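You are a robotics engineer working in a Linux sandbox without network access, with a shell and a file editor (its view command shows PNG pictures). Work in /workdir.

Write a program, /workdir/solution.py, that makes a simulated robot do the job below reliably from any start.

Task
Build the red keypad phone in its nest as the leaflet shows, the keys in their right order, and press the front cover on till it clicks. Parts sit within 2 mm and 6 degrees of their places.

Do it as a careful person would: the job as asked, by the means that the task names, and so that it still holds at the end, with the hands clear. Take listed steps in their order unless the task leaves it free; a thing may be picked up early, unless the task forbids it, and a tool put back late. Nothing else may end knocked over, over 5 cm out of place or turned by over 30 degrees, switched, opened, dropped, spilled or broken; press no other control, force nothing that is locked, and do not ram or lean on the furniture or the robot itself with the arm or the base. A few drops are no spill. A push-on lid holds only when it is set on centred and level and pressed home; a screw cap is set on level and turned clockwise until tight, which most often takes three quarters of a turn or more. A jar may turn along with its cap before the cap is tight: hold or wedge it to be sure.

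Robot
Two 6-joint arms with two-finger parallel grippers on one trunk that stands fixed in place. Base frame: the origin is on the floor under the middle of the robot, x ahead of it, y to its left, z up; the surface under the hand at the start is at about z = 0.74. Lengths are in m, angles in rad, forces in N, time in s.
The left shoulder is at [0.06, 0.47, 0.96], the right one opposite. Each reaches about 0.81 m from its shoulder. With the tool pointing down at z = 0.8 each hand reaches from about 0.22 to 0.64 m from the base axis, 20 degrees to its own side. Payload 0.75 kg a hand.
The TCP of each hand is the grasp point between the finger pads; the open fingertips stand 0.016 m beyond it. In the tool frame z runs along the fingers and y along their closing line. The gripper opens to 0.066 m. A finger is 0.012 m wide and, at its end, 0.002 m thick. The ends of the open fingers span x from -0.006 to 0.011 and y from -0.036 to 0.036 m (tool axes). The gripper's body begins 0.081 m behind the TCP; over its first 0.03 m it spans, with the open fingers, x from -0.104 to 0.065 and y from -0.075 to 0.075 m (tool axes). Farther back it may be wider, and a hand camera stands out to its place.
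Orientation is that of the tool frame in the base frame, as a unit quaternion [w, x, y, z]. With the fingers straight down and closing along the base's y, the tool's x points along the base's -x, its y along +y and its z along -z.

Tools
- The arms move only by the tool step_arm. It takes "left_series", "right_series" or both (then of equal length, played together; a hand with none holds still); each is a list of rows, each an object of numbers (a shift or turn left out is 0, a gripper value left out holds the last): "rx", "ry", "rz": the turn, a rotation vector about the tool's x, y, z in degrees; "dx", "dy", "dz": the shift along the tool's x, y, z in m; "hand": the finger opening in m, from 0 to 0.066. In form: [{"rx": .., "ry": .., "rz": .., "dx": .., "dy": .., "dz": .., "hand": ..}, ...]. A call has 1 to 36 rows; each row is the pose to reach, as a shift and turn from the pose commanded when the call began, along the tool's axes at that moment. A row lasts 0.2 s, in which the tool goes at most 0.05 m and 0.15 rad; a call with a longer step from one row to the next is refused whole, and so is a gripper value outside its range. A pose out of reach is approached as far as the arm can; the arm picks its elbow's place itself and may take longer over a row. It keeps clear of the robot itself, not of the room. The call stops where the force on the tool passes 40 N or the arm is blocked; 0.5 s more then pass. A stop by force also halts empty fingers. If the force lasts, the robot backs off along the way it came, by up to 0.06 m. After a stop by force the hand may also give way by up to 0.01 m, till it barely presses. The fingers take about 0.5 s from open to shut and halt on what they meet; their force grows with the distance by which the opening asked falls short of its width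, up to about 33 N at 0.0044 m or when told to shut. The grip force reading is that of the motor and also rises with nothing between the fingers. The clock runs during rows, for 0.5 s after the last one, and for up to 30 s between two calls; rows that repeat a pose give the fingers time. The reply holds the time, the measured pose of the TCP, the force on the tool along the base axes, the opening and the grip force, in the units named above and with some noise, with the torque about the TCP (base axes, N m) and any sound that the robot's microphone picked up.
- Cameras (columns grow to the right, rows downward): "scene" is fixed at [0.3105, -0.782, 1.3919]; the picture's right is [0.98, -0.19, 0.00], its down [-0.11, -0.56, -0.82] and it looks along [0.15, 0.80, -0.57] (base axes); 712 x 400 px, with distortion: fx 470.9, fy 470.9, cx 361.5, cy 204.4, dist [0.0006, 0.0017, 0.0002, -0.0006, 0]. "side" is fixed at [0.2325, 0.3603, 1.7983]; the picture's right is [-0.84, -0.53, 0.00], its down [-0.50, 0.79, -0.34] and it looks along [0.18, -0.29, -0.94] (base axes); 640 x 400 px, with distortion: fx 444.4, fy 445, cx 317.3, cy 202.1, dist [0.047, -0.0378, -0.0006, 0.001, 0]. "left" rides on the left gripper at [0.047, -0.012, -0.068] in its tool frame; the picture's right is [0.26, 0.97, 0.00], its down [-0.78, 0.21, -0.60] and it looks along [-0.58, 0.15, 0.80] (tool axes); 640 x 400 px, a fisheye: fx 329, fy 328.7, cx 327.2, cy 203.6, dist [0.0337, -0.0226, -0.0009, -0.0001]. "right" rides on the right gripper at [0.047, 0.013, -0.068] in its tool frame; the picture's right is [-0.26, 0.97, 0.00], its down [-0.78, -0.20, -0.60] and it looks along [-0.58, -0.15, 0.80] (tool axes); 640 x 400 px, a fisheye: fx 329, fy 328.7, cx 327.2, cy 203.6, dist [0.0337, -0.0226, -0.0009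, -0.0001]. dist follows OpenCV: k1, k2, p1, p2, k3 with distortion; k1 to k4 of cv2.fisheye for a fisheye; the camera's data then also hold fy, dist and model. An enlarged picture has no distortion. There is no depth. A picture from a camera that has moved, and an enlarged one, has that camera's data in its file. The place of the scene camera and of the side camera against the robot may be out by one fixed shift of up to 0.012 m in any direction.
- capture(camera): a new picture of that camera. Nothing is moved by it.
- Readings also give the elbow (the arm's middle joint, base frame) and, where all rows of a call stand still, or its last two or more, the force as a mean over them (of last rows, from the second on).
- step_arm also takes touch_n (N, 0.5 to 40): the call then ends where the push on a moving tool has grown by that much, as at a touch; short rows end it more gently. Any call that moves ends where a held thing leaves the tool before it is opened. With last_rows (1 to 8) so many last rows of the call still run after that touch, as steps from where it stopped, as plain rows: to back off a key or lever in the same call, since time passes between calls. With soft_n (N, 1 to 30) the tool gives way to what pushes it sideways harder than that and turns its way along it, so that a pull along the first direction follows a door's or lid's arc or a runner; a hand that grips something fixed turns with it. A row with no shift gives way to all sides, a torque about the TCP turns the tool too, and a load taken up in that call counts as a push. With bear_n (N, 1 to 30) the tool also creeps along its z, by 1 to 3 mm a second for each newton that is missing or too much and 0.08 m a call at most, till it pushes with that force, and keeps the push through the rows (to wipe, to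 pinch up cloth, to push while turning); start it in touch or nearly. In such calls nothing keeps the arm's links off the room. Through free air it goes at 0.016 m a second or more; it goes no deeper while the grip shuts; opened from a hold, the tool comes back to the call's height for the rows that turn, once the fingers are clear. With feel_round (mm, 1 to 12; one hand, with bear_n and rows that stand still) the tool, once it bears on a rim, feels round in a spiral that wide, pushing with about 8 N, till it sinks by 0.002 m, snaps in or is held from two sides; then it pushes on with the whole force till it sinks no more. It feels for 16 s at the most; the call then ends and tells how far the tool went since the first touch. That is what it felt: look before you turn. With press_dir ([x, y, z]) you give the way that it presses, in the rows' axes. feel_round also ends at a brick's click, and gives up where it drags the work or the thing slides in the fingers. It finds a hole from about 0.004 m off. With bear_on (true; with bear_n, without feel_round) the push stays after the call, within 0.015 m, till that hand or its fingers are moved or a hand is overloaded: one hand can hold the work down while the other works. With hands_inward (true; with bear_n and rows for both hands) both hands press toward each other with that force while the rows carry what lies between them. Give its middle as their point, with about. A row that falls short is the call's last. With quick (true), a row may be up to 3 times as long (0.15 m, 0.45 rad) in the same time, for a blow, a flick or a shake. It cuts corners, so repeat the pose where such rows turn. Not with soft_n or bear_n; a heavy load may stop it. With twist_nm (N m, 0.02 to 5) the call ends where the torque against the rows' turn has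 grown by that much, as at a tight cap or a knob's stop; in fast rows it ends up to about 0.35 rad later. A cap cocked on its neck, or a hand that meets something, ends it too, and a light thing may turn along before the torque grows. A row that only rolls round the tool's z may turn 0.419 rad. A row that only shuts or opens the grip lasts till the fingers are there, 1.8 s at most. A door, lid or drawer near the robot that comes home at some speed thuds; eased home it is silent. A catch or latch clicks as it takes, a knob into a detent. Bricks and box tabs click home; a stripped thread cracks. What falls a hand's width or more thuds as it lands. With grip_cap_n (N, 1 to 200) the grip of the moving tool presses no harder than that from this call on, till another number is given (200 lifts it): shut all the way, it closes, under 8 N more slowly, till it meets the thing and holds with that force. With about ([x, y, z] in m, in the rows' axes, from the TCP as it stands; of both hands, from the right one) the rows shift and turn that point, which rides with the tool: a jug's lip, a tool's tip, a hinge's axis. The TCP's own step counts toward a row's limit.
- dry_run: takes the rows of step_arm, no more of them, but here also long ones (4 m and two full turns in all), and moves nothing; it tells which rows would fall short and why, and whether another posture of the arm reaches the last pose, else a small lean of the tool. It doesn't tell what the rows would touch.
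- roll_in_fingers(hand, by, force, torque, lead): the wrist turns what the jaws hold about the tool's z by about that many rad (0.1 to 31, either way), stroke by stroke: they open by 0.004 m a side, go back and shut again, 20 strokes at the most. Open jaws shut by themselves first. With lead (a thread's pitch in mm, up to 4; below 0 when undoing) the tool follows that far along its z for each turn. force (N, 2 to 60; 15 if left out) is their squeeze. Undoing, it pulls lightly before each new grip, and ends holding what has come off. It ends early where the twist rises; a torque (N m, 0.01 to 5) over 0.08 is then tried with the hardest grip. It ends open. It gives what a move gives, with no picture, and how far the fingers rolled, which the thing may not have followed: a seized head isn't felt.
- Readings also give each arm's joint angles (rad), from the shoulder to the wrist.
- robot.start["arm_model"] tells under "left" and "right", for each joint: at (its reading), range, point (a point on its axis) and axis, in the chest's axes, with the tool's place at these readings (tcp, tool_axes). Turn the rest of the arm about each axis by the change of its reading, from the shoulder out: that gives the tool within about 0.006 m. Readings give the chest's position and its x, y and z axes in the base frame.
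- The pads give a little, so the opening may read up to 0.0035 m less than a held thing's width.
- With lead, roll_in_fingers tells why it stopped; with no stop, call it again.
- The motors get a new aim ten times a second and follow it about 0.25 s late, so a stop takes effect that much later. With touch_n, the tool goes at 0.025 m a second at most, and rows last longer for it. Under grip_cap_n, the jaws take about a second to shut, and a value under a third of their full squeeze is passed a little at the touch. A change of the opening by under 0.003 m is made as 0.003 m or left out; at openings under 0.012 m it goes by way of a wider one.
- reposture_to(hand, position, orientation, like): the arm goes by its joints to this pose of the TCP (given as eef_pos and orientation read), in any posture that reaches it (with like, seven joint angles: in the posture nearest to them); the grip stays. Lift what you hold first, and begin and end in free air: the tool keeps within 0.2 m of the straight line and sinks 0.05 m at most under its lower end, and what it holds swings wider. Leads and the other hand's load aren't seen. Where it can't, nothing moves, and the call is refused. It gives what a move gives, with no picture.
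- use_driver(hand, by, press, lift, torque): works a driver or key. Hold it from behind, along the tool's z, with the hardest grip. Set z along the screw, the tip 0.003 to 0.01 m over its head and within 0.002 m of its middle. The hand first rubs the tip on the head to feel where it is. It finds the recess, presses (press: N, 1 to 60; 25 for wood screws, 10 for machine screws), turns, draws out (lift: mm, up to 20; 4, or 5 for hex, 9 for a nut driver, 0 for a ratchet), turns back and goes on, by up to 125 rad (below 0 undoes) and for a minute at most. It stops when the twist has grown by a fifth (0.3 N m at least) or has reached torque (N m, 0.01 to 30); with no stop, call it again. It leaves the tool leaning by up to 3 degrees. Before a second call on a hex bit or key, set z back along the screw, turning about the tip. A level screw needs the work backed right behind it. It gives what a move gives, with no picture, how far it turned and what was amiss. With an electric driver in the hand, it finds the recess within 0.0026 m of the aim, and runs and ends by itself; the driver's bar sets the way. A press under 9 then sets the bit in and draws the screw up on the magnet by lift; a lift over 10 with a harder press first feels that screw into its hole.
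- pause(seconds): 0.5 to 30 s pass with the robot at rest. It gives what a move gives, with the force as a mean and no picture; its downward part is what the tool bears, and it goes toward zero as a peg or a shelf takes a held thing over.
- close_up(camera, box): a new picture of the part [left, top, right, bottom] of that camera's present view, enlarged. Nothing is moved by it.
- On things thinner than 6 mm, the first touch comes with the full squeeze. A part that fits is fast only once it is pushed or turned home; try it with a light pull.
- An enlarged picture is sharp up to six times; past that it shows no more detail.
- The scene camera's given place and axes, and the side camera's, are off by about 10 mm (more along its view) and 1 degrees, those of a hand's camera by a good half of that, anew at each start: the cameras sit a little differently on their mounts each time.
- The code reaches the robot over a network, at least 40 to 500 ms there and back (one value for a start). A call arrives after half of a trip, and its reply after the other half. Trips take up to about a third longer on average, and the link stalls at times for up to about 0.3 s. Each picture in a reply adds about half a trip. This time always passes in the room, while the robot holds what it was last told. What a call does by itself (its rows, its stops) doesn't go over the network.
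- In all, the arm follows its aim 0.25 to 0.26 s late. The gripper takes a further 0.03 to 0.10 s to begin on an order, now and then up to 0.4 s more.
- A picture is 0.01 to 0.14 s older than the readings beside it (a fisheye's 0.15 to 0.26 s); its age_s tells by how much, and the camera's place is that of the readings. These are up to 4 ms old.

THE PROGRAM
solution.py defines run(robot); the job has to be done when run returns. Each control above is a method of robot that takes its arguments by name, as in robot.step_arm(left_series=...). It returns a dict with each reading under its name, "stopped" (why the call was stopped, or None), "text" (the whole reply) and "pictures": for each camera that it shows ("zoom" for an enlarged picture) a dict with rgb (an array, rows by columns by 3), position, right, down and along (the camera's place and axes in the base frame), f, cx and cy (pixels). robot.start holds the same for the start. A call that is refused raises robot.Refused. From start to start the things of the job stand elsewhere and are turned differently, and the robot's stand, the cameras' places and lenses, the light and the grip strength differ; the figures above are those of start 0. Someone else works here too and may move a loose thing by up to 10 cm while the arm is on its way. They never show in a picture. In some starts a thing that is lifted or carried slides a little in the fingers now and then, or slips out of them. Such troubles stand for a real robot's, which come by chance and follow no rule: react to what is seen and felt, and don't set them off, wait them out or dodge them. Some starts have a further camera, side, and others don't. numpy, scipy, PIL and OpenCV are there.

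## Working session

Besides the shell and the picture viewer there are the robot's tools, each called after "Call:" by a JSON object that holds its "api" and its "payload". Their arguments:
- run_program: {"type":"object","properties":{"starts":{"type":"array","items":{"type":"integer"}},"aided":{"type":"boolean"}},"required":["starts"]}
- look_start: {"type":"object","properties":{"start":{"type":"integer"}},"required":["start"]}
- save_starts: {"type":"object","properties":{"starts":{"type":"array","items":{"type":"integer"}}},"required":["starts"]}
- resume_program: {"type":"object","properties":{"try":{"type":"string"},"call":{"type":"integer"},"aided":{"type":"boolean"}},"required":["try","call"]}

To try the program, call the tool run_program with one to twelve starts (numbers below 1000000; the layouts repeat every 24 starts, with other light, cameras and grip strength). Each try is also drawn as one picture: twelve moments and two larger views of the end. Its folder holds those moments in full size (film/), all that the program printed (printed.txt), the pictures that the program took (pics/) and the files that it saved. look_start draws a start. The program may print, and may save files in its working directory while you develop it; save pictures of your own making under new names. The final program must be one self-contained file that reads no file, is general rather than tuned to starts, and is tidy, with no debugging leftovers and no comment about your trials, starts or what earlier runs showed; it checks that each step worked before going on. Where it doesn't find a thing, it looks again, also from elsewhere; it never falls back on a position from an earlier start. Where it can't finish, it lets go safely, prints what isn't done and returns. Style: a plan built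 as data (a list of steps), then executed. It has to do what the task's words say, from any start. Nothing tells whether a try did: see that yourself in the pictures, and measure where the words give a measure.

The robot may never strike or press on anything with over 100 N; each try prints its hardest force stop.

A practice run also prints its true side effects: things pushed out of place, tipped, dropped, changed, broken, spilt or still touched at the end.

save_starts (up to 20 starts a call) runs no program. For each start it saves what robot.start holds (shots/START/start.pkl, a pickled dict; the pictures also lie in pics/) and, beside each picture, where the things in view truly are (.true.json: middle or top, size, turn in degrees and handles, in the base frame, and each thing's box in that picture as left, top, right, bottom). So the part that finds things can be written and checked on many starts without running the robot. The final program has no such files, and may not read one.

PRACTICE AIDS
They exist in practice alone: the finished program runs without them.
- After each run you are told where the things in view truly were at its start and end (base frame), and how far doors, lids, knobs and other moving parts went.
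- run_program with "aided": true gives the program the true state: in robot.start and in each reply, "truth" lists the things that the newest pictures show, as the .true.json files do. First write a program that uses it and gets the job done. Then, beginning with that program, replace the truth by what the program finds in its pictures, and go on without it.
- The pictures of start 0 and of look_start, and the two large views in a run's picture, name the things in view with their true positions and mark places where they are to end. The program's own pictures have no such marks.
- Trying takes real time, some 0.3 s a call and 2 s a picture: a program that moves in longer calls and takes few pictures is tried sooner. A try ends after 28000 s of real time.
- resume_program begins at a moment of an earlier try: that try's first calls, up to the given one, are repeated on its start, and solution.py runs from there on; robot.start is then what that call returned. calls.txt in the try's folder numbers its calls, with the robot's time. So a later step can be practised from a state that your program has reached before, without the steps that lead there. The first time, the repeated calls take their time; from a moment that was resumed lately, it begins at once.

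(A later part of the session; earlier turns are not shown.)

```bash
cd /workdir; cat src/3_vision.py src/5_finding.py
```

```text
# ---------------------------------------------------------------- fitting shapes to pictures

OVERSAMPLE = 2
NEAREST = 0.004
HIDDEN = 1
PROFILE = 5
REACH = 4
PROFILE_WEIGHTS = np.exp(-0.5 * (np.arange(-PROFILE, PROFILE + 1) / 2.2) ** 2).astype(np.float32)


class Picture:
    """A pinhole picture, the pose of its camera and the shapes that hide a part of it."""

    def __init__(self, rgb, focal, centre, camera, hiding=()):
        self.rgb, self.focal, self.centre, self.camera, self.hiding = rgb, focal, centre, camera, hiding
        self.size = np.array(rgb.shape[1::-1])
        self.hues = None

    def move(self, frame):
        self.camera, self.hiding = frame @ self.camera, [(shape, frame @ place) for shape, place in self.hiding]

    def project(self, seen):
        """The pixels of points given in the camera's frame."""
        return seen[..., :2] / np.maximum(seen[..., 2:], NEAREST) * self.focal + self.centre

    def pixels(self, points):
        return self.project(carry(inverse(self.camera), points))

    def shows(self, pixels, margin=0):
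        return ((pixels >= margin) & (pixels <= self.size - 1 - margin)).all(axis=-1)

    def scale_at(self, point):
        """Pixels per metre at a point."""
        return self.focal / max(carry(inverse(self.camera), point)[2], NEAREST)

    def cut_out(self, points, reduction):
        """The part of the picture about these points, made smaller."""
        pixels, margin = self.pixels(points), 20 * reduction
        low = np.clip(pixels.min(axis=0) - margin, 0, self.size - 2 * reduction).astype(int)
        high = np.clip(pixels.max(axis=0) + margin, low + 2 * reduction, self.size).astype(int)
        size = (high - low) // reduction
        high = low + size * reduction
        rgb = cv2.resize(self.rgb[low[1]:high[1], low[0]:high[0]], tuple(size), interpolation=cv2.INTER_AREA)
        return Picture(cv2.GaussianBlur(rgb.astype(np.float32), (0, 0), 0.6), self.focal / reduction,
                       (self.centre - low + 0.5) / reduction - 0.5, self.camera, self.hiding)


def normals_of(quads):
    normals = np.cross(quads[:, 1] - quads[:, 0], quads[:, 3] - quads[:, 0])
    return normals / (np.linalg.norm(normals, axis=1, keepdims=True) + 1e-18)


def facing(quads, eye):
    return ((eye - quads[:, 0]) * normals_of(quads)).sum(axis=1) > 0


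def in_front(loop):
    """What is left of a loop of points before the camera."""
    if loop[:, 2].min() >= NEAREST:
        return loop
    kept = []
    for a, b in zip(loop, np.roll(loop, -1, 0)):
        if a[2] >= NEAREST:
            kept.append(a)
        if (a[2] >= NEAREST) != (b[2] >= NEAREST):
            kept.append(a + (b - a) * (NEAREST - a[2]) / (b[2] - a[2]))
    return np.reshape(kept, (-1, 3))


def paint(canvas, picture, shape, place, first, plain=False):
    """Paint the numbers of a shape's faces from far to near: two for each slab, for light and for shade."""
    seen = inverse(picture.camera) @ place
    eye = inverse(seen)[:3, 3]

    def grid(points):
        return np.round(np.clip((picture.project(points) + 0.5) * OVERSAMPLE - 0.5, -3e4, 3e4) * 16).astype(np.int32)

    def loops_of(rings):
        return [loop for loop in (grid(in_front(carry(seen, ring))) for ring in rings) if len(loop)]

    faces = []
    for index, (slab, (under, over)) in enumerate(zip(shape.slabs, shape.caps)):
        if eye[2] > slab.top * MM:
            faces.append((slab.top * MM - eye[2], index, 2 * index + (place[2, 2] < 0.5), loops_of(over)))
        elif eye[2] < slab.bottom * MM < slab.top * MM:
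            faces.append((eye[2] - slab.bottom * MM, -index, 2 * index + (place[2, 2] > -0.5), loops_of(under)))
    front = facing(shape.pieces, eye)
    pieces = shape.pieces[front]
    numbers = 2 * shape.piece_slab[front] + (normals_of(pieces) @ place[2, :3] < 0.75)
    away, quads = (pieces.mean(axis=1) - eye).round(7), carry(seen, pieces)
    faces += [(-abs(step[2]), -np.hypot(step[0], step[1]), number, loops_of([piece]) if near else [drawn])
              for step, number, piece, drawn, near in zip(away, numbers, pieces, grid(quads),
                                                          quads[..., 2].min(axis=1) < NEAREST)]
    for _, _, number, loops in sorted(faces, key=lambda face: face[:2]):
        if loops:
            cv2.fillPoly(canvas, loops, int(first if plain else first + number), cv2.LINE_8, 4)


def render(picture, scene):
    """The face numbers that (shape, pose) pairs give, their colours, and the last shape's first number."""
    canvas = np.zeros(picture.size[::-1] * OVERSAMPLE, np.uint16)
    colours, first = [np.array([COLOURS["mat"], COLOURS["dark"]], np.float32)], 0
    for shape, place in scene:
        first = sum(map(len, colours))
        paint(canvas, picture, shape, place, first)
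        colours.append(shape.colours)
    for shape, place in picture.hiding:
        paint(canvas, picture, shape, place, HIDDEN, plain=True)
    return canvas, np.vstack(colours), first


def face_at(canvas, pixels):
    index = np.round((pixels + 0.5) * OVERSAMPLE - 0.5).astype(int)
    return canvas[np.clip(index[..., 1], 0, canvas.shape[0] - 1),
                  np.clip(index[..., 0], 0, canvas.shape[1] - 1)].astype(int)


def edge_points(picture, shape, place, canvas, first):
    """Points along the visible edges: in the shape, in the picture, their normals and their trust."""
    seen = inverse(picture.camera) @ place
    eye, walls = inverse(seen)[:3, 3], shape.walls
    tall = walls[:, 3, 2] > walls[:, 0, 2]
    front = facing(walls, eye)
    starts = np.vstack([walls[:, 3], walls[:, 0], walls[:, 0]])
    ends = np.vstack([walls[:, 2], walls[:, 1], walls[:, 3]])
    trust = np.tile(shape.wall_trust, 3) * np.concatenate([
        front | (eye[2] > walls[:, 3, 2]), tall & (front | (eye[2] < walls[:, 0, 2])),
        tall & (front != front[shape.previous_wall])])
    seen_starts, seen_ends = carry(seen, starts), carry(seen, ends)
    lines = picture.project(seen_ends) - picture.project(seen_starts)
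    lengths = np.linalg.norm(lines, axis=1)
    usable = np.minimum(lengths, 1500) * (trust > 0) * (np.minimum(seen_starts[:, 2], seen_ends[:, 2]) > 0.01)
    run = np.cumsum(usable)
    spacing = np.clip(run[-1] / 600, 2.5, 7)
    marks = np.arange(spacing / 2, run[-1], spacing)
    edge = np.searchsorted(run, marks)
    points = ends[edge] + (starts[edge] - ends[edge]) * ((run[edge] - marks) / usable[edge])[:, None]
    pixels = picture.project(carry(seen, points))
    normals = lines[edge, ::-1] * (1, -1) / lengths[edge, None]
    faces = face_at(canvas, pixels[:, None] + normals[:, None] * np.array([-1, 1, -3.5, 3.5])[:, None])
    own = (faces[:, :2] - first) // 2 == np.tile(shape.wall_slab, 3)[edge, None]
    keep = (faces[:, 0] != faces[:, 1]) & own.any(axis=1) & (faces != HIDDEN).all(axis=1) & picture.shows(pixels, 4)
    return points[keep], pixels[keep], normals[keep], trust[edge][keep] * spacing / 6


@dataclass
class Edges:
    """Points of a shape, each with the line in the picture on which it was found."""
    points: np.ndarray
    normals: np.ndarray
    offsets: np.ndarray
    weights: np.ndarray
    sought: float

    def misses(self, picture, place):
        """How many pixels each point is off its line, and how that changes with a twist of the shape."""
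        seen = inverse(picture.camera) @ place
        points = carry(seen, self.points)
        inward = -(self.normals * points[:, :2]).sum(axis=1) / points[:, 2]
        slopes = np.column_stack([self.normals, inward]) * (picture.focal / points[:, 2:]) @ seen[:3, :3]
        return ((self.normals * picture.project(points)).sum(axis=1) - self.offsets,
                np.hstack([slopes, np.cross(self.points, slopes)]))


def find_edges(picture, shape, place, behind):
    """Search across each edge for the change of colour that the rendering has there."""
    canvas, colours, first = render(picture, [*behind, (shape, place)])
    points, pixels, normals, trust = edge_points(picture, shape, place, canvas, first)
    if len(points) < 8:
        return None

    def across(steps):
        return pixels[:, None] + normals[:, None] * steps[:, None]

    wanted = colours[face_at(canvas, across(np.arange(-4 * (PROFILE + 3), 4 * (PROFILE + 3) + 1) / 4))]
    wanted = cv2.GaussianBlur(wanted, (0, 1), sigmaX=3.6, sigmaY=0.01)[:, ::4]
    wanted = (wanted[:, 2:] - wanted[:, :-2])[:, 2:-2]
    line, along = across(np.arange(-PROFILE - REACH - 1, PROFILE + REACH + 2)), normals[:, None, ::-1] * (-1, 1)
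    found = sum(cv2.remap(picture.rgb, (line + step * along).astype(np.float32), None, cv2.INTER_LINEAR,
                          borderMode=cv2.BORDER_REPLICATE) for step in (-1.3, 0, 1.3)) / 3
    found = np.lib.stride_tricks.sliding_window_view(found[:, 2:] - found[:, :-2], 2 * PROFILE + 1, axis=1)
    strength = np.einsum("nkc,nkc,k->n", wanted, wanted, PROFILE_WEIGHTS)[:, None] + 1e-6
    likeness = np.einsum("ndck,nkc->nd", found, wanted * PROFILE_WEIGHTS[:, None]) / np.sqrt(
        strength * (np.einsum("ndck,ndck,k->nd", found, found, PROFILE_WEIGHTS) + 60 + 0.02 * strength))
    steps = np.arange(-REACH, REACH + 1)
    best = np.argmax((likeness - 0.12 * (steps / REACH) ** 2)[:, 1:-1], axis=1) + 1
    before, peak, after = (likeness[np.arange(len(best)), best + k] for k in (-1, 0, 1))
    shift = steps[best] + np.clip(0.5 * (before - after) / np.minimum(before - 2 * peak + after, -1e-6), -1, 1)
    sought = trust * np.clip(np.sqrt(strength[:, 0]) / 60, 0, 1)
    sure = np.clip((peak - 0.45) / 0.35, 0, 1) * (peak >= np.maximum(before, after) - 0.03)
    return Edges(points, normals, (normals * pixels).sum(axis=1) + shift, sought * sure, sought.sum())


def spread(shift, angle):
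    """The covariance of a pose with so much doubt in its position and its turn."""
    return np.diag(np.concatenate([np.broadcast_to(shift, 3), np.broadcast_to(angle, 3)]) ** 2)


@dataclass
class Estimate:
    """A pose, its covariance in its own axes, and the share of the edges that bore it out."""
    pose: np.ndarray
    covariance: np.ndarray
    score: float = 0.0

    def moved(self, frame):
        return Estimate(frame @ self.pose, self.covariance, self.score)

    def loosened(self, shift, angle):
        return Estimate(self.pose, self.covariance + spread(shift, angle), self.score)


def fused(first, second):
    """Two independent estimates of one pose, taken together."""
    gain = first.covariance @ np.linalg.inv(first.covariance + second.covariance)
    return Estimate(first.pose @ twist(gain @ difference(first.pose, second.pose)),
                    first.covariance - gain @ first.covariance, min(first.score, second.score))


CAMERA_DOUBT = spread(0.25 * MM, 0.15 * DEG)
NO_DOUBT = spread(0.01 * MM, 0.01 * DEG)
FINEST_SCALE = 4 / MM


def reductions_for(picture, shape, guess, finest):
    """From the coarsest picture that the guess needs down to the finest."""
    scale = picture.scale_at(carry(guess.pose, shape.middle))
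    doubt = np.sqrt(np.diag(guess.covariance))
    blur = (doubt[:3].max() + doubt[3:].max() * shape.radius * 0.5) * scale
    coarsest = min(blur / 1.5, np.sort(shape.size)[1] * scale / 7)
    levels = [level for level in (16, 11, 8, 5, 3, 2, 1) if finest < level <= coarsest]
    return levels + [finest, finest]


def fit(picture, shape, guess, behind=(), camera_doubt=CAMERA_DOUBT, finest=1, start=None):
    """What is known of a shape's pose once this picture is added to the guess."""
    start = start or guess
    place = start.pose
    finest = max(finest, int(picture.scale_at(carry(place, shape.middle)) / FINEST_SCALE))
    pull = np.linalg.inv(guess.covariance + camera_doubt)
    for reduction in reductions_for(picture, shape, start, finest):
        part = picture.cut_out(carry(place, shape.walls.reshape(-1, 3)), reduction)
        edges = find_edges(part, shape, place, behind)
        if edges is None and reduction == finest:
            return Estimate(guess.pose, guess.covariance)
        if edges is None:
            continue
        for tolerance in (2.0, 2.0, 1.2, 1.0, 0.8):
            misses, slopes = edges.misses(part, place)
            weights = edges.weights / (1 + (misses / tolerance) ** 2) ** 2
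            information = slopes.T @ (slopes * weights[:, None])
            gradient = slopes.T @ (weights * misses)
            last = place
            place = place @ twist(-np.linalg.solve(information + pull, gradient + pull @ difference(guess.pose, place)))
    score = (edges.weights * np.exp(-0.5 * misses ** 2)).sum() / max(edges.sought, 8.0)
    ray = unit(carry(inverse(place), picture.camera[:3, 3]))
    depth_doubt = picture.focal / picture.scale_at(place[:3, 3]) * 0.08 * MM / shape.radius
    doubt = camera_doubt + np.pad(np.outer(ray, ray) * depth_doubt ** 2, (0, 3))
    damping = np.linalg.inv(np.eye(6) + information @ doubt)
    prior = np.linalg.inv(guess.covariance)
    covariance = np.linalg.inv(damping @ information + prior)
    step = -covariance @ (damping @ gradient + prior @ difference(guess.pose, last))
    return Estimate(last @ twist(step), covariance, score)


# ---------------------------------------------------------------- searching pictures for shapes

HUES = {"mat": (-0.46, -0.245), "white": (-0.01, 0.02), "red": (0.52, 0.26), "green": (-0.42, 0.06),
        "blue": (-0.21, -0.47), "yellow": (0.12, 0.42), "dark": (-0.07, -0.06)}
MAT, WHITE, DARK = (list(HUES).index(name) for name in ("mat", "white", "dark"))
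INK = len(HUES)
FACES = {"top": np.eye(3), "near side": about_x(-np.pi / 2), "far side": about_x(np.pi / 2), "foot": about_x(np.pi)}
CHANCE = np.random.default_rng(1)


def hue_of(rgb):
    """The number of the nearest hue, for colours as they are in neutral light."""
    rgb = np.asarray(rgb, np.float32)
    light = rgb.max(axis=-1)
    red = (rgb[..., 0] - rgb[..., 1]) / (light + 30)
    yellow = ((rgb[..., 0] + rgb[..., 1]) / 2 - rgb[..., 2]) / (light + 30)
    hue = np.argmin([(red - a) ** 2 + (yellow - b) ** 2 for a, b in HUES.values()], axis=0)
    return np.where((hue == WHITE) | (hue == DARK), np.where(light > 112, WHITE, DARK),
                    np.where(light < 45, DARK, hue)).astype(np.uint8)


HUE_TABLE = hue_of(np.moveaxis(np.mgrid[2:256:4, 2:256:4, 2:256:4], 0, -1))


def hues_in(picture):
    """The hue of each pixel, with the light judged by the colour of the mat."""
    if picture.hues is None:
        red, green, blue = sample = picture.rgb[::4, ::4].reshape(-1, 3).T.astype(float)
        mat = (green > 1.5 * red) & (blue > 1.5 * red) & (np.abs(green - blue) < 0.2 * green) & (green > 60)
        gain = np.array(COLOURS["mat"]) / np.median(sample[:, mat], axis=1) if mat.mean() > 0.02 else np.ones(3)
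        rgb = cv2.GaussianBlur(picture.rgb, (3, 3), 0.6) * gain.astype(np.float32)
        picture.hues = HUE_TABLE[tuple(np.moveaxis(np.minimum(rgb, 255).astype(np.uint8) // 4, -1, 0))]
    return picture.hues


def hidden_in(picture):
    return render(picture, [])[0][::OVERSAMPLE, ::OVERSAMPLE] == HIDDEN
< truncated lines 305-321 >
...                                       fy=1 / reduction, interpolation=cv2.INTER_AREA), (0, 0), 1.1)
                     for hue in range(INK + 1)])


@functools.cache
def probes_of(shape, face):
    """Points on a face of the shape and round it, in groups by the hue to expect, with that hue's share."""
    extent = np.abs(FACES[face] @ shape.size)
    grain = float(np.clip(shape.radius / 14, 0.55 * MM, 3 * MM))
    count = 4 * (int(extent[:2].max() / grain) + 12)
    to_face = pose(FACES[face], -FACES[face] @ shape.middle - UP * extent[2] / 2)
    view = Picture(np.zeros((count, count, 3)), 4 / grain, np.full(2, (count - 1) / 2), pose(about_x(np.pi), UP))
    canvas, colours, _ = render(view, [(shape, to_face)])
    hues = hue_of(colours)[canvas]
    shares = hue_shares(with_ink(hues, colours[canvas], 4 * OVERSAMPLE / grain) if shape.lettered else hues, 4 * OVERSAMPLE)
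    x, y = (np.mgrid[:count // 4, :count // 4][::-1] - (count / 4 - 1) / 2) * grain * np.array([1, -1])[:, None, None]
    outside = np.maximum(np.abs(x) - extent[0] / 2, np.abs(y) - extent[1] / 2) / grain
    groups = []
    for hue, share in enumerate(shares):
        chosen = (outside > 1.5) & (outside < 3) if hue == MAT else share > max(0.6 * share.max(), 0.12)
        points = np.column_stack([x[chosen], y[chosen], np.zeros(chosen.sum())])
        if len(points):
            order = [0]
            while len(order) < min(len(points), 20):
                order.append(np.linalg.norm(points[:, None] - points[order], axis=2).min(axis=1).argmax())
            groups.append((hue, points[order], share[chosen][order], share[outside < 0].sum()))
    return to_face, grain, groups


def search(picture, shape, face, height, allowed=None, count=3):
    """The likeliest poses of a shape that lies on a surface at about this height, with this face up."""
    to_face, grain, groups = probes_of(shape, face)
    level, eye = height - carry(to_face, shape.corners)[:, 2].min(), picture.camera[:3, 3]
    aim = picture.camera[:3, :3] @ np.append((picture.size / 2 - picture.centre) / picture.focal, 1)
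    middle = eye + aim * (level - eye[2]) / min(aim[2], -0.3)
    reduction = max(picture.scale_at(middle) * grain, 1.0)
    hues = with_ink(hues_in(picture), picture.rgb, picture.scale_at(middle)) if shape.lettered else hues_in(picture)
    shares = hue_shares(hues, reduction)
    shares[MAT] = 0.4 + 0.6 * shares[MAT]
    unseen = cv2.resize(hidden_in(picture).astype(np.float32), shares.shape[:0:-1], interpolation=cv2.INTER_AREA)
    shares = np.pad(shares * (1 - unseen), ((0, 0), (1, 1), (1, 1)))
    unseen = np.pad(unseen, 1, constant_values=1)
    to_camera = inverse(picture.camera)

    def cells(seen):
        index = np.clip((picture.project(seen) + 0.5) / reduction + 1, 0, np.array(unseen.shape[::-1]) - 1)
        return index[..., 1].astype(np.int32) * unseen.shape[1] + index[..., 0].astype(np.int32)

    def scores(rotations, positions, probes):
        rotations = (to_camera[:3, :3] @ rotations).astype(np.float32).transpose(0, 2, 1)
        positions = carry(to_camera, positions).astype(np.float32)[:, None]
        total = 1.0
        for hue, points, wanted, _ in groups:
            index = cells(points[:probes].astype(np.float32) @ rotations + positions)
            met = np.minimum(shares[hue].take(index) / wanted[:probes], 1) + 0.45 * unseen.take(index)
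            total = total * (0.03 + np.minimum(met, 1).mean(axis=1))
        return total ** (1 / len(groups))

    reach = 1.6 * (eye[2] - level)
    grid = np.mgrid[-reach:reach:1.5 * grain, -reach:reach:1.5 * grain].reshape(2, -1).T
    spots = np.column_stack([grid + middle[:2], np.full(len(grid), level)])
    spots = spots[picture.shows(picture.pixels(spots)) & (np.linalg.norm(grid, axis=1) <= reach)]
    spots = spots[allowed(spots)] if allowed else spots
    window = (int(2 * shape.radius / grain) | 1,) * 2
    for hue, _, _, amount in groups[1:]:
        around = cv2.boxFilter(shares[hue] + 0.2 * unseen * min(amount / window[0] ** 2, 1), -1, window, normalize=False)
        spots = spots[around.take(cells(carry(to_camera, spots))) > 0.25 * amount]
    if not len(spots):
        return []
    turns = np.array([about_z(yaw) for yaw in np.arange(0, 360, 12) * DEG])
    table = np.array([scores(rotation[None], spots, 7) for rotation in turns])
    best = np.argsort(-table, axis=None)[:150 * count]
    best = best[table.take(best) > 0.45]
    rotations, positions = turns[best // len(spots)], spots[best % len(spots)]
    found = []
    while len(found) < 2 * count and len(positions):
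        rotation, position = rotations[0], positions[0]
        apart = np.linalg.norm(positions - position, axis=1) > 4 * grain
        apart |= np.abs(rotations[:, :, 0] @ rotation[:, 0]) < 0.85
        rotations, positions = rotations[apart], positions[apart]
        found.append(polish(scores, rotation, position, grain, eye))
    found.sort(key=lambda candidate: -candidate[0])
    doubt = spread(np.array([grain, grain, 6 * MM]), np.array([15, 15, 7]) * DEG)
    doubt = np.kron(np.eye(2), FACES[face].T) @ doubt @ np.kron(np.eye(2), FACES[face])
    return [Estimate(place @ to_face, doubt, score) for score, place in found[:count]]


def polish(scores, rotation, position, grain, eye):
    """Improve a rough pose by trying others about it, tilted ones too."""
    change = np.zeros(6)
    steps = np.array([grain, grain, 0.02, 14 * DEG, 14 * DEG, 6 * DEG])
    for _ in range(4):
        tries = change + CHANCE.normal(size=(160, 6)) * steps
        tries[:, 2] = np.clip(tries[:, 2], -0.03, 0.1)
        rotations = Rotation.from_rotvec(tries[:, 3:]).as_matrix() @ rotation
        positions = position + tries[:, :3] * (1, 1, 0) + (eye - position) * tries[:, 2:3]
        results = scores(rotations, positions, None) * (1 - 0.15 * (tries[:, 3:5] ** 2).sum(axis=1))
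        order = np.argsort(-results)
        change, steps = tries[order[:12]].mean(axis=0), 0.5 * steps + 0.4 * tries[order[:12]].std(axis=0)
    return float(results[order[0]]), pose(turn(change[3:]) @ rotation, position + change[:3] * (1, 1, 0)
                                          + (eye - position) * change[2])


def turned_round(estimate, shape):
    """The same estimate with the shape's ends exchanged, about its axis that is nearest to upright."""
    half_turn = np.diag(np.where(np.arange(3) == np.abs(estimate.pose[2, :3]).argmax(), 1.0, -1.0))
    return Estimate(estimate.pose @ turned_about(shape.middle, half_turn), estimate.covariance)


def likeness(picture, shape, place):
    """How well the colours within a shape's outline go with its rendering, from -1 to 1."""
    reduction = max(int(picture.scale_at(place[:3, 3]) * shape.radius / 90), 1)
    part = picture.cut_out(carry(place, shape.corners), reduction)
    canvas, colours, first = render(part, [(shape, place)])
    drawn = cv2.GaussianBlur(cv2.resize(colours[canvas], tuple(part.size), interpolation=cv2.INTER_AREA), (0, 0), 0.9)
    within = cv2.erode(np.uint8(canvas >= first), np.ones((5, 5), np.uint8))[::OVERSAMPLE, ::OVERSAMPLE] > 0
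    if within.sum() < 12:
        return 0.0
    drawn, shown = drawn[within] - drawn[within].mean(axis=0), part.rgb[within] - part.rgb[within].mean(axis=0)
    return float((drawn * shown).sum() / np.sqrt((drawn ** 2 + 4).sum() * (shown ** 2 + 4).sum()))


def standing_out(picture, shape, place):
    """How far the hues within a shape's outline are its own, and those round it are others."""
    canvas, colours, first = render(picture, [(shape, place)])
    canvas, hues = canvas[::OVERSAMPLE, ::OVERSAMPLE], hues_in(picture)
    own = canvas >= first
    distance = cv2.distanceTransform(np.uint8(~own), cv2.DIST_L2, 3) / picture.scale_at(place[:3, 3])
    around = (distance > 0.7 * MM) & (distance < 2.5 * MM) & (canvas != HIDDEN)
    if not own.any() or not around.any():
        return 0.0
    expected = hue_of(colours)[canvas[own]]
    return float((hues[own] == expected).mean() * (hues[around] != np.bincount(expected).argmax()).mean())


def recognise(picture, shapes, guess, behind=()):
    """Which of these shapes of one size lies near the guess, and which way round: its key and its estimate."""
    first = next(iter(shapes.values()))
    rough = int(np.clip(picture.scale_at(guess.pose[:3, 3]) * first.radius / 70, 1, 3))
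    best = max((fit(picture, first, way, behind, finest=rough) for way in (guess, turned_round(guess, first))),
               key=lambda estimate: estimate.score)
    for _ in range(2):
        key, way = max(itertools.product(shapes, (best, turned_round(best, first))),
                       key=lambda choice: likeness(picture, shapes[choice[0]], choice[1].pose))
        best = fit(picture, shapes[key], Estimate(way.pose, guess.covariance), behind,
                   start=way.loosened(0.7 * MM, 2 * DEG))
        if best.score < 0.25:
            break
    return key, best


# ---------------------------------------------------------------- finding parts

DIGIT_ROWS = tuple(name for name in SHAPES if name.startswith("row "))
SYMMETRY = {"motor": 360, "speaker": 2, "earpiece": 2}
LEAST_SCORE = 0.42
LEAST_LIKENESS = {"back shell": 0.35, "key frame": 0.25, "motor": 0.55, "display": 0.3}
SMALL = 0.025


def family_of(name):
    """The parts that look like this one but for their print."""
    return {other: SHAPES[other] for other in (DIGIT_ROWS if name in DIGIT_ROWS else [name])}


def faces_of(name):
    """The faces that a part may have on top: only small ones are looked for when they have fallen over."""
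    return list(FACES) if SHAPES[name].radius < SMALL else ["top"]


def face_up(place):
    return max(FACES, key=lambda face: place[2, :3] @ FACES[face][2])


def middle_of(name, estimate):
    return carry(estimate.pose, SHAPES[name].middle)


def squared_up(name, estimate, like):
    """Of the poses in which a symmetric part looks the same, the one that is turned most like another."""
    step = 2 * np.pi / SYMMETRY.get(name, 1)
    spin = about_z(np.round(yaw_of(inverse(estimate.pose) @ like) / step) * step)
    both = np.kron(np.eye(2), spin)
    return Estimate(estimate.pose @ pose(spin), both.T @ estimate.covariance @ both, estimate.score)


def conviction(picture, name, estimate):
    """How well a picture bears out a part, from 0 to 1."""
    shape = SHAPES[name]
    if estimate.score < LEAST_SCORE:
        return 0.0
    if unit(carry(inverse(estimate.pose), picture.camera[:3, 3]))[2] < 0.35:
        alike, least = standing_out(picture, shape, estimate.pose), max(0.5, 0.33 / estimate.score)
    else:
        alike, least = likeness(picture, shape, estimate.pose), LEAST_LIKENESS.get(name, 0.65)
    return estimate.score * alike if alike > least else 0.0


def rests_near(name, estimate, height):
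    return -0.014 < carry(estimate.pose, SHAPES[name].corners)[:, 2].min() - height < 0.035


def sightings_in(pictures, family, face, height, allowed):
    """The convincing sightings of a family's members, as (conviction, name, estimate)."""
    shape = next(iter(family.values()))
    guesses = [(guess, picture) for picture in pictures
               for guess in search(picture, shape, face, height + 0.004, allowed, 2 + len(family))]
    sightings = []
    for guess, picture in sorted(guesses, key=lambda pair: -pair[0].score)[:6 + 5 * len(family)]:
        name, seen = recognise(picture, family, guess)
        if rests_near(name, seen, height) and allowed(middle_of(name, seen)):
            sightings.append((conviction(picture, name, seen), name, seen))
    return [sighting for sighting in sightings if sighting[0] > 0]


def find_parts(pictures, names, known, table, with_nest=False):
    """For each of the named parts that the pictures seem to show, where it may be, the likeliest place first."""
    found = {}
    for upright, name in itertools.product((True, False), sorted(names, key=lambda name: -SHAPES[name].radius)):
        if name in found:
            continue
        others = {**known, **{other: places[0] for other, places in found.items() if face_up(places[0].pose) == "top"}}
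        allowed = table.may_hold(SHAPES[name], [(SHAPES[other], seen.pose) for other, seen in others.items()], with_nest)
        family = family_of(name) if upright else {name: SHAPES[name]}
        sightings = [sighting for face in faces_of(name) if (face == "top") == upright
                     for sighting in sightings_in(pictures, family, face, table.height, allowed)]
        for _, member, seen in sorted(sightings, key=lambda sighting: -sighting[0]):
            if member in names and all(np.linalg.norm((seen.pose - other.pose)[:2, 3]) > 0.015
                                       for other in found.get(member, ())):
                found.setdefault(member, []).append(seen)
    return found


def tilted_variants(name, guess):
    """A guess, and for a small part the same one leaning steeply to each side."""
    middle = SHAPES[name].middle
    axes = [guess.pose[:3, :3].T @ axis for axis in (guess.pose[:3, 0], np.cross(UP, guess.pose[:3, 0]))]
    leans = [turn(axis * angle) for axis in axes for angle in (-45 * DEG, 45 * DEG) if SHAPES[name].radius < SMALL]
    return [guess] + [Estimate(guess.pose @ turned_about(middle, lean), spread(3 * MM, 15 * DEG)) for lean in leans]


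def in_both(pictures, name, guess, behind):
    """A part as two pictures from different sides show it: (conviction, name, estimate)."""
    first, second = pictures
    name, seen = recognise(first, family_of(name), guess, behind)
    if seen.score < LEAST_SCORE:
        return 0.0, name, seen
    shape, ray = SHAPES[name], unit(seen.pose[:3, 3] - first.camera[:3, 3])
    depths = (0.0, -4 * MM, 4 * MM) if shape.radius < SMALL else (0.0,)
    other = max((fit(second, shape, Estimate(shifted(seen.pose, ray * depth), spread(4 * MM, 6 * DEG)), behind)
                 for depth in depths), key=lambda estimate: estimate.score)
    both = fused(seen, other)
    return min(conviction(picture, name, fit(picture, shape, Estimate(both.pose, spread(0.5 * MM, DEG)), behind))
               for picture in pictures), name, both


def study(pictures, name, guess, height, behind=()):
    """The best account of what lies near a guess, from two close pictures."""
    centre, shape = middle_of(name, guess), SHAPES[name]
    best = max((in_both(order, name, guess, behind) for order in (pictures, pictures[::-1])), key=lambda b: b[0])
    for face, order in itertools.product(faces_of(name), (pictures, pictures[::-1])):
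        if best[0] > 0.4 and tilt_of(best[2].pose) < 35 * DEG:
            break
        for other in search(order[0], shape, face, max(centre[2] - shape.middle[2], height), count=1,
                            allowed=lambda points: np.linalg.norm((points - centre)[:, :2], axis=1) < 0.025):
            for variant in tilted_variants(name, other):
                best = max(best, in_both(order, name, variant, behind), key=lambda b: b[0])
    return best
```

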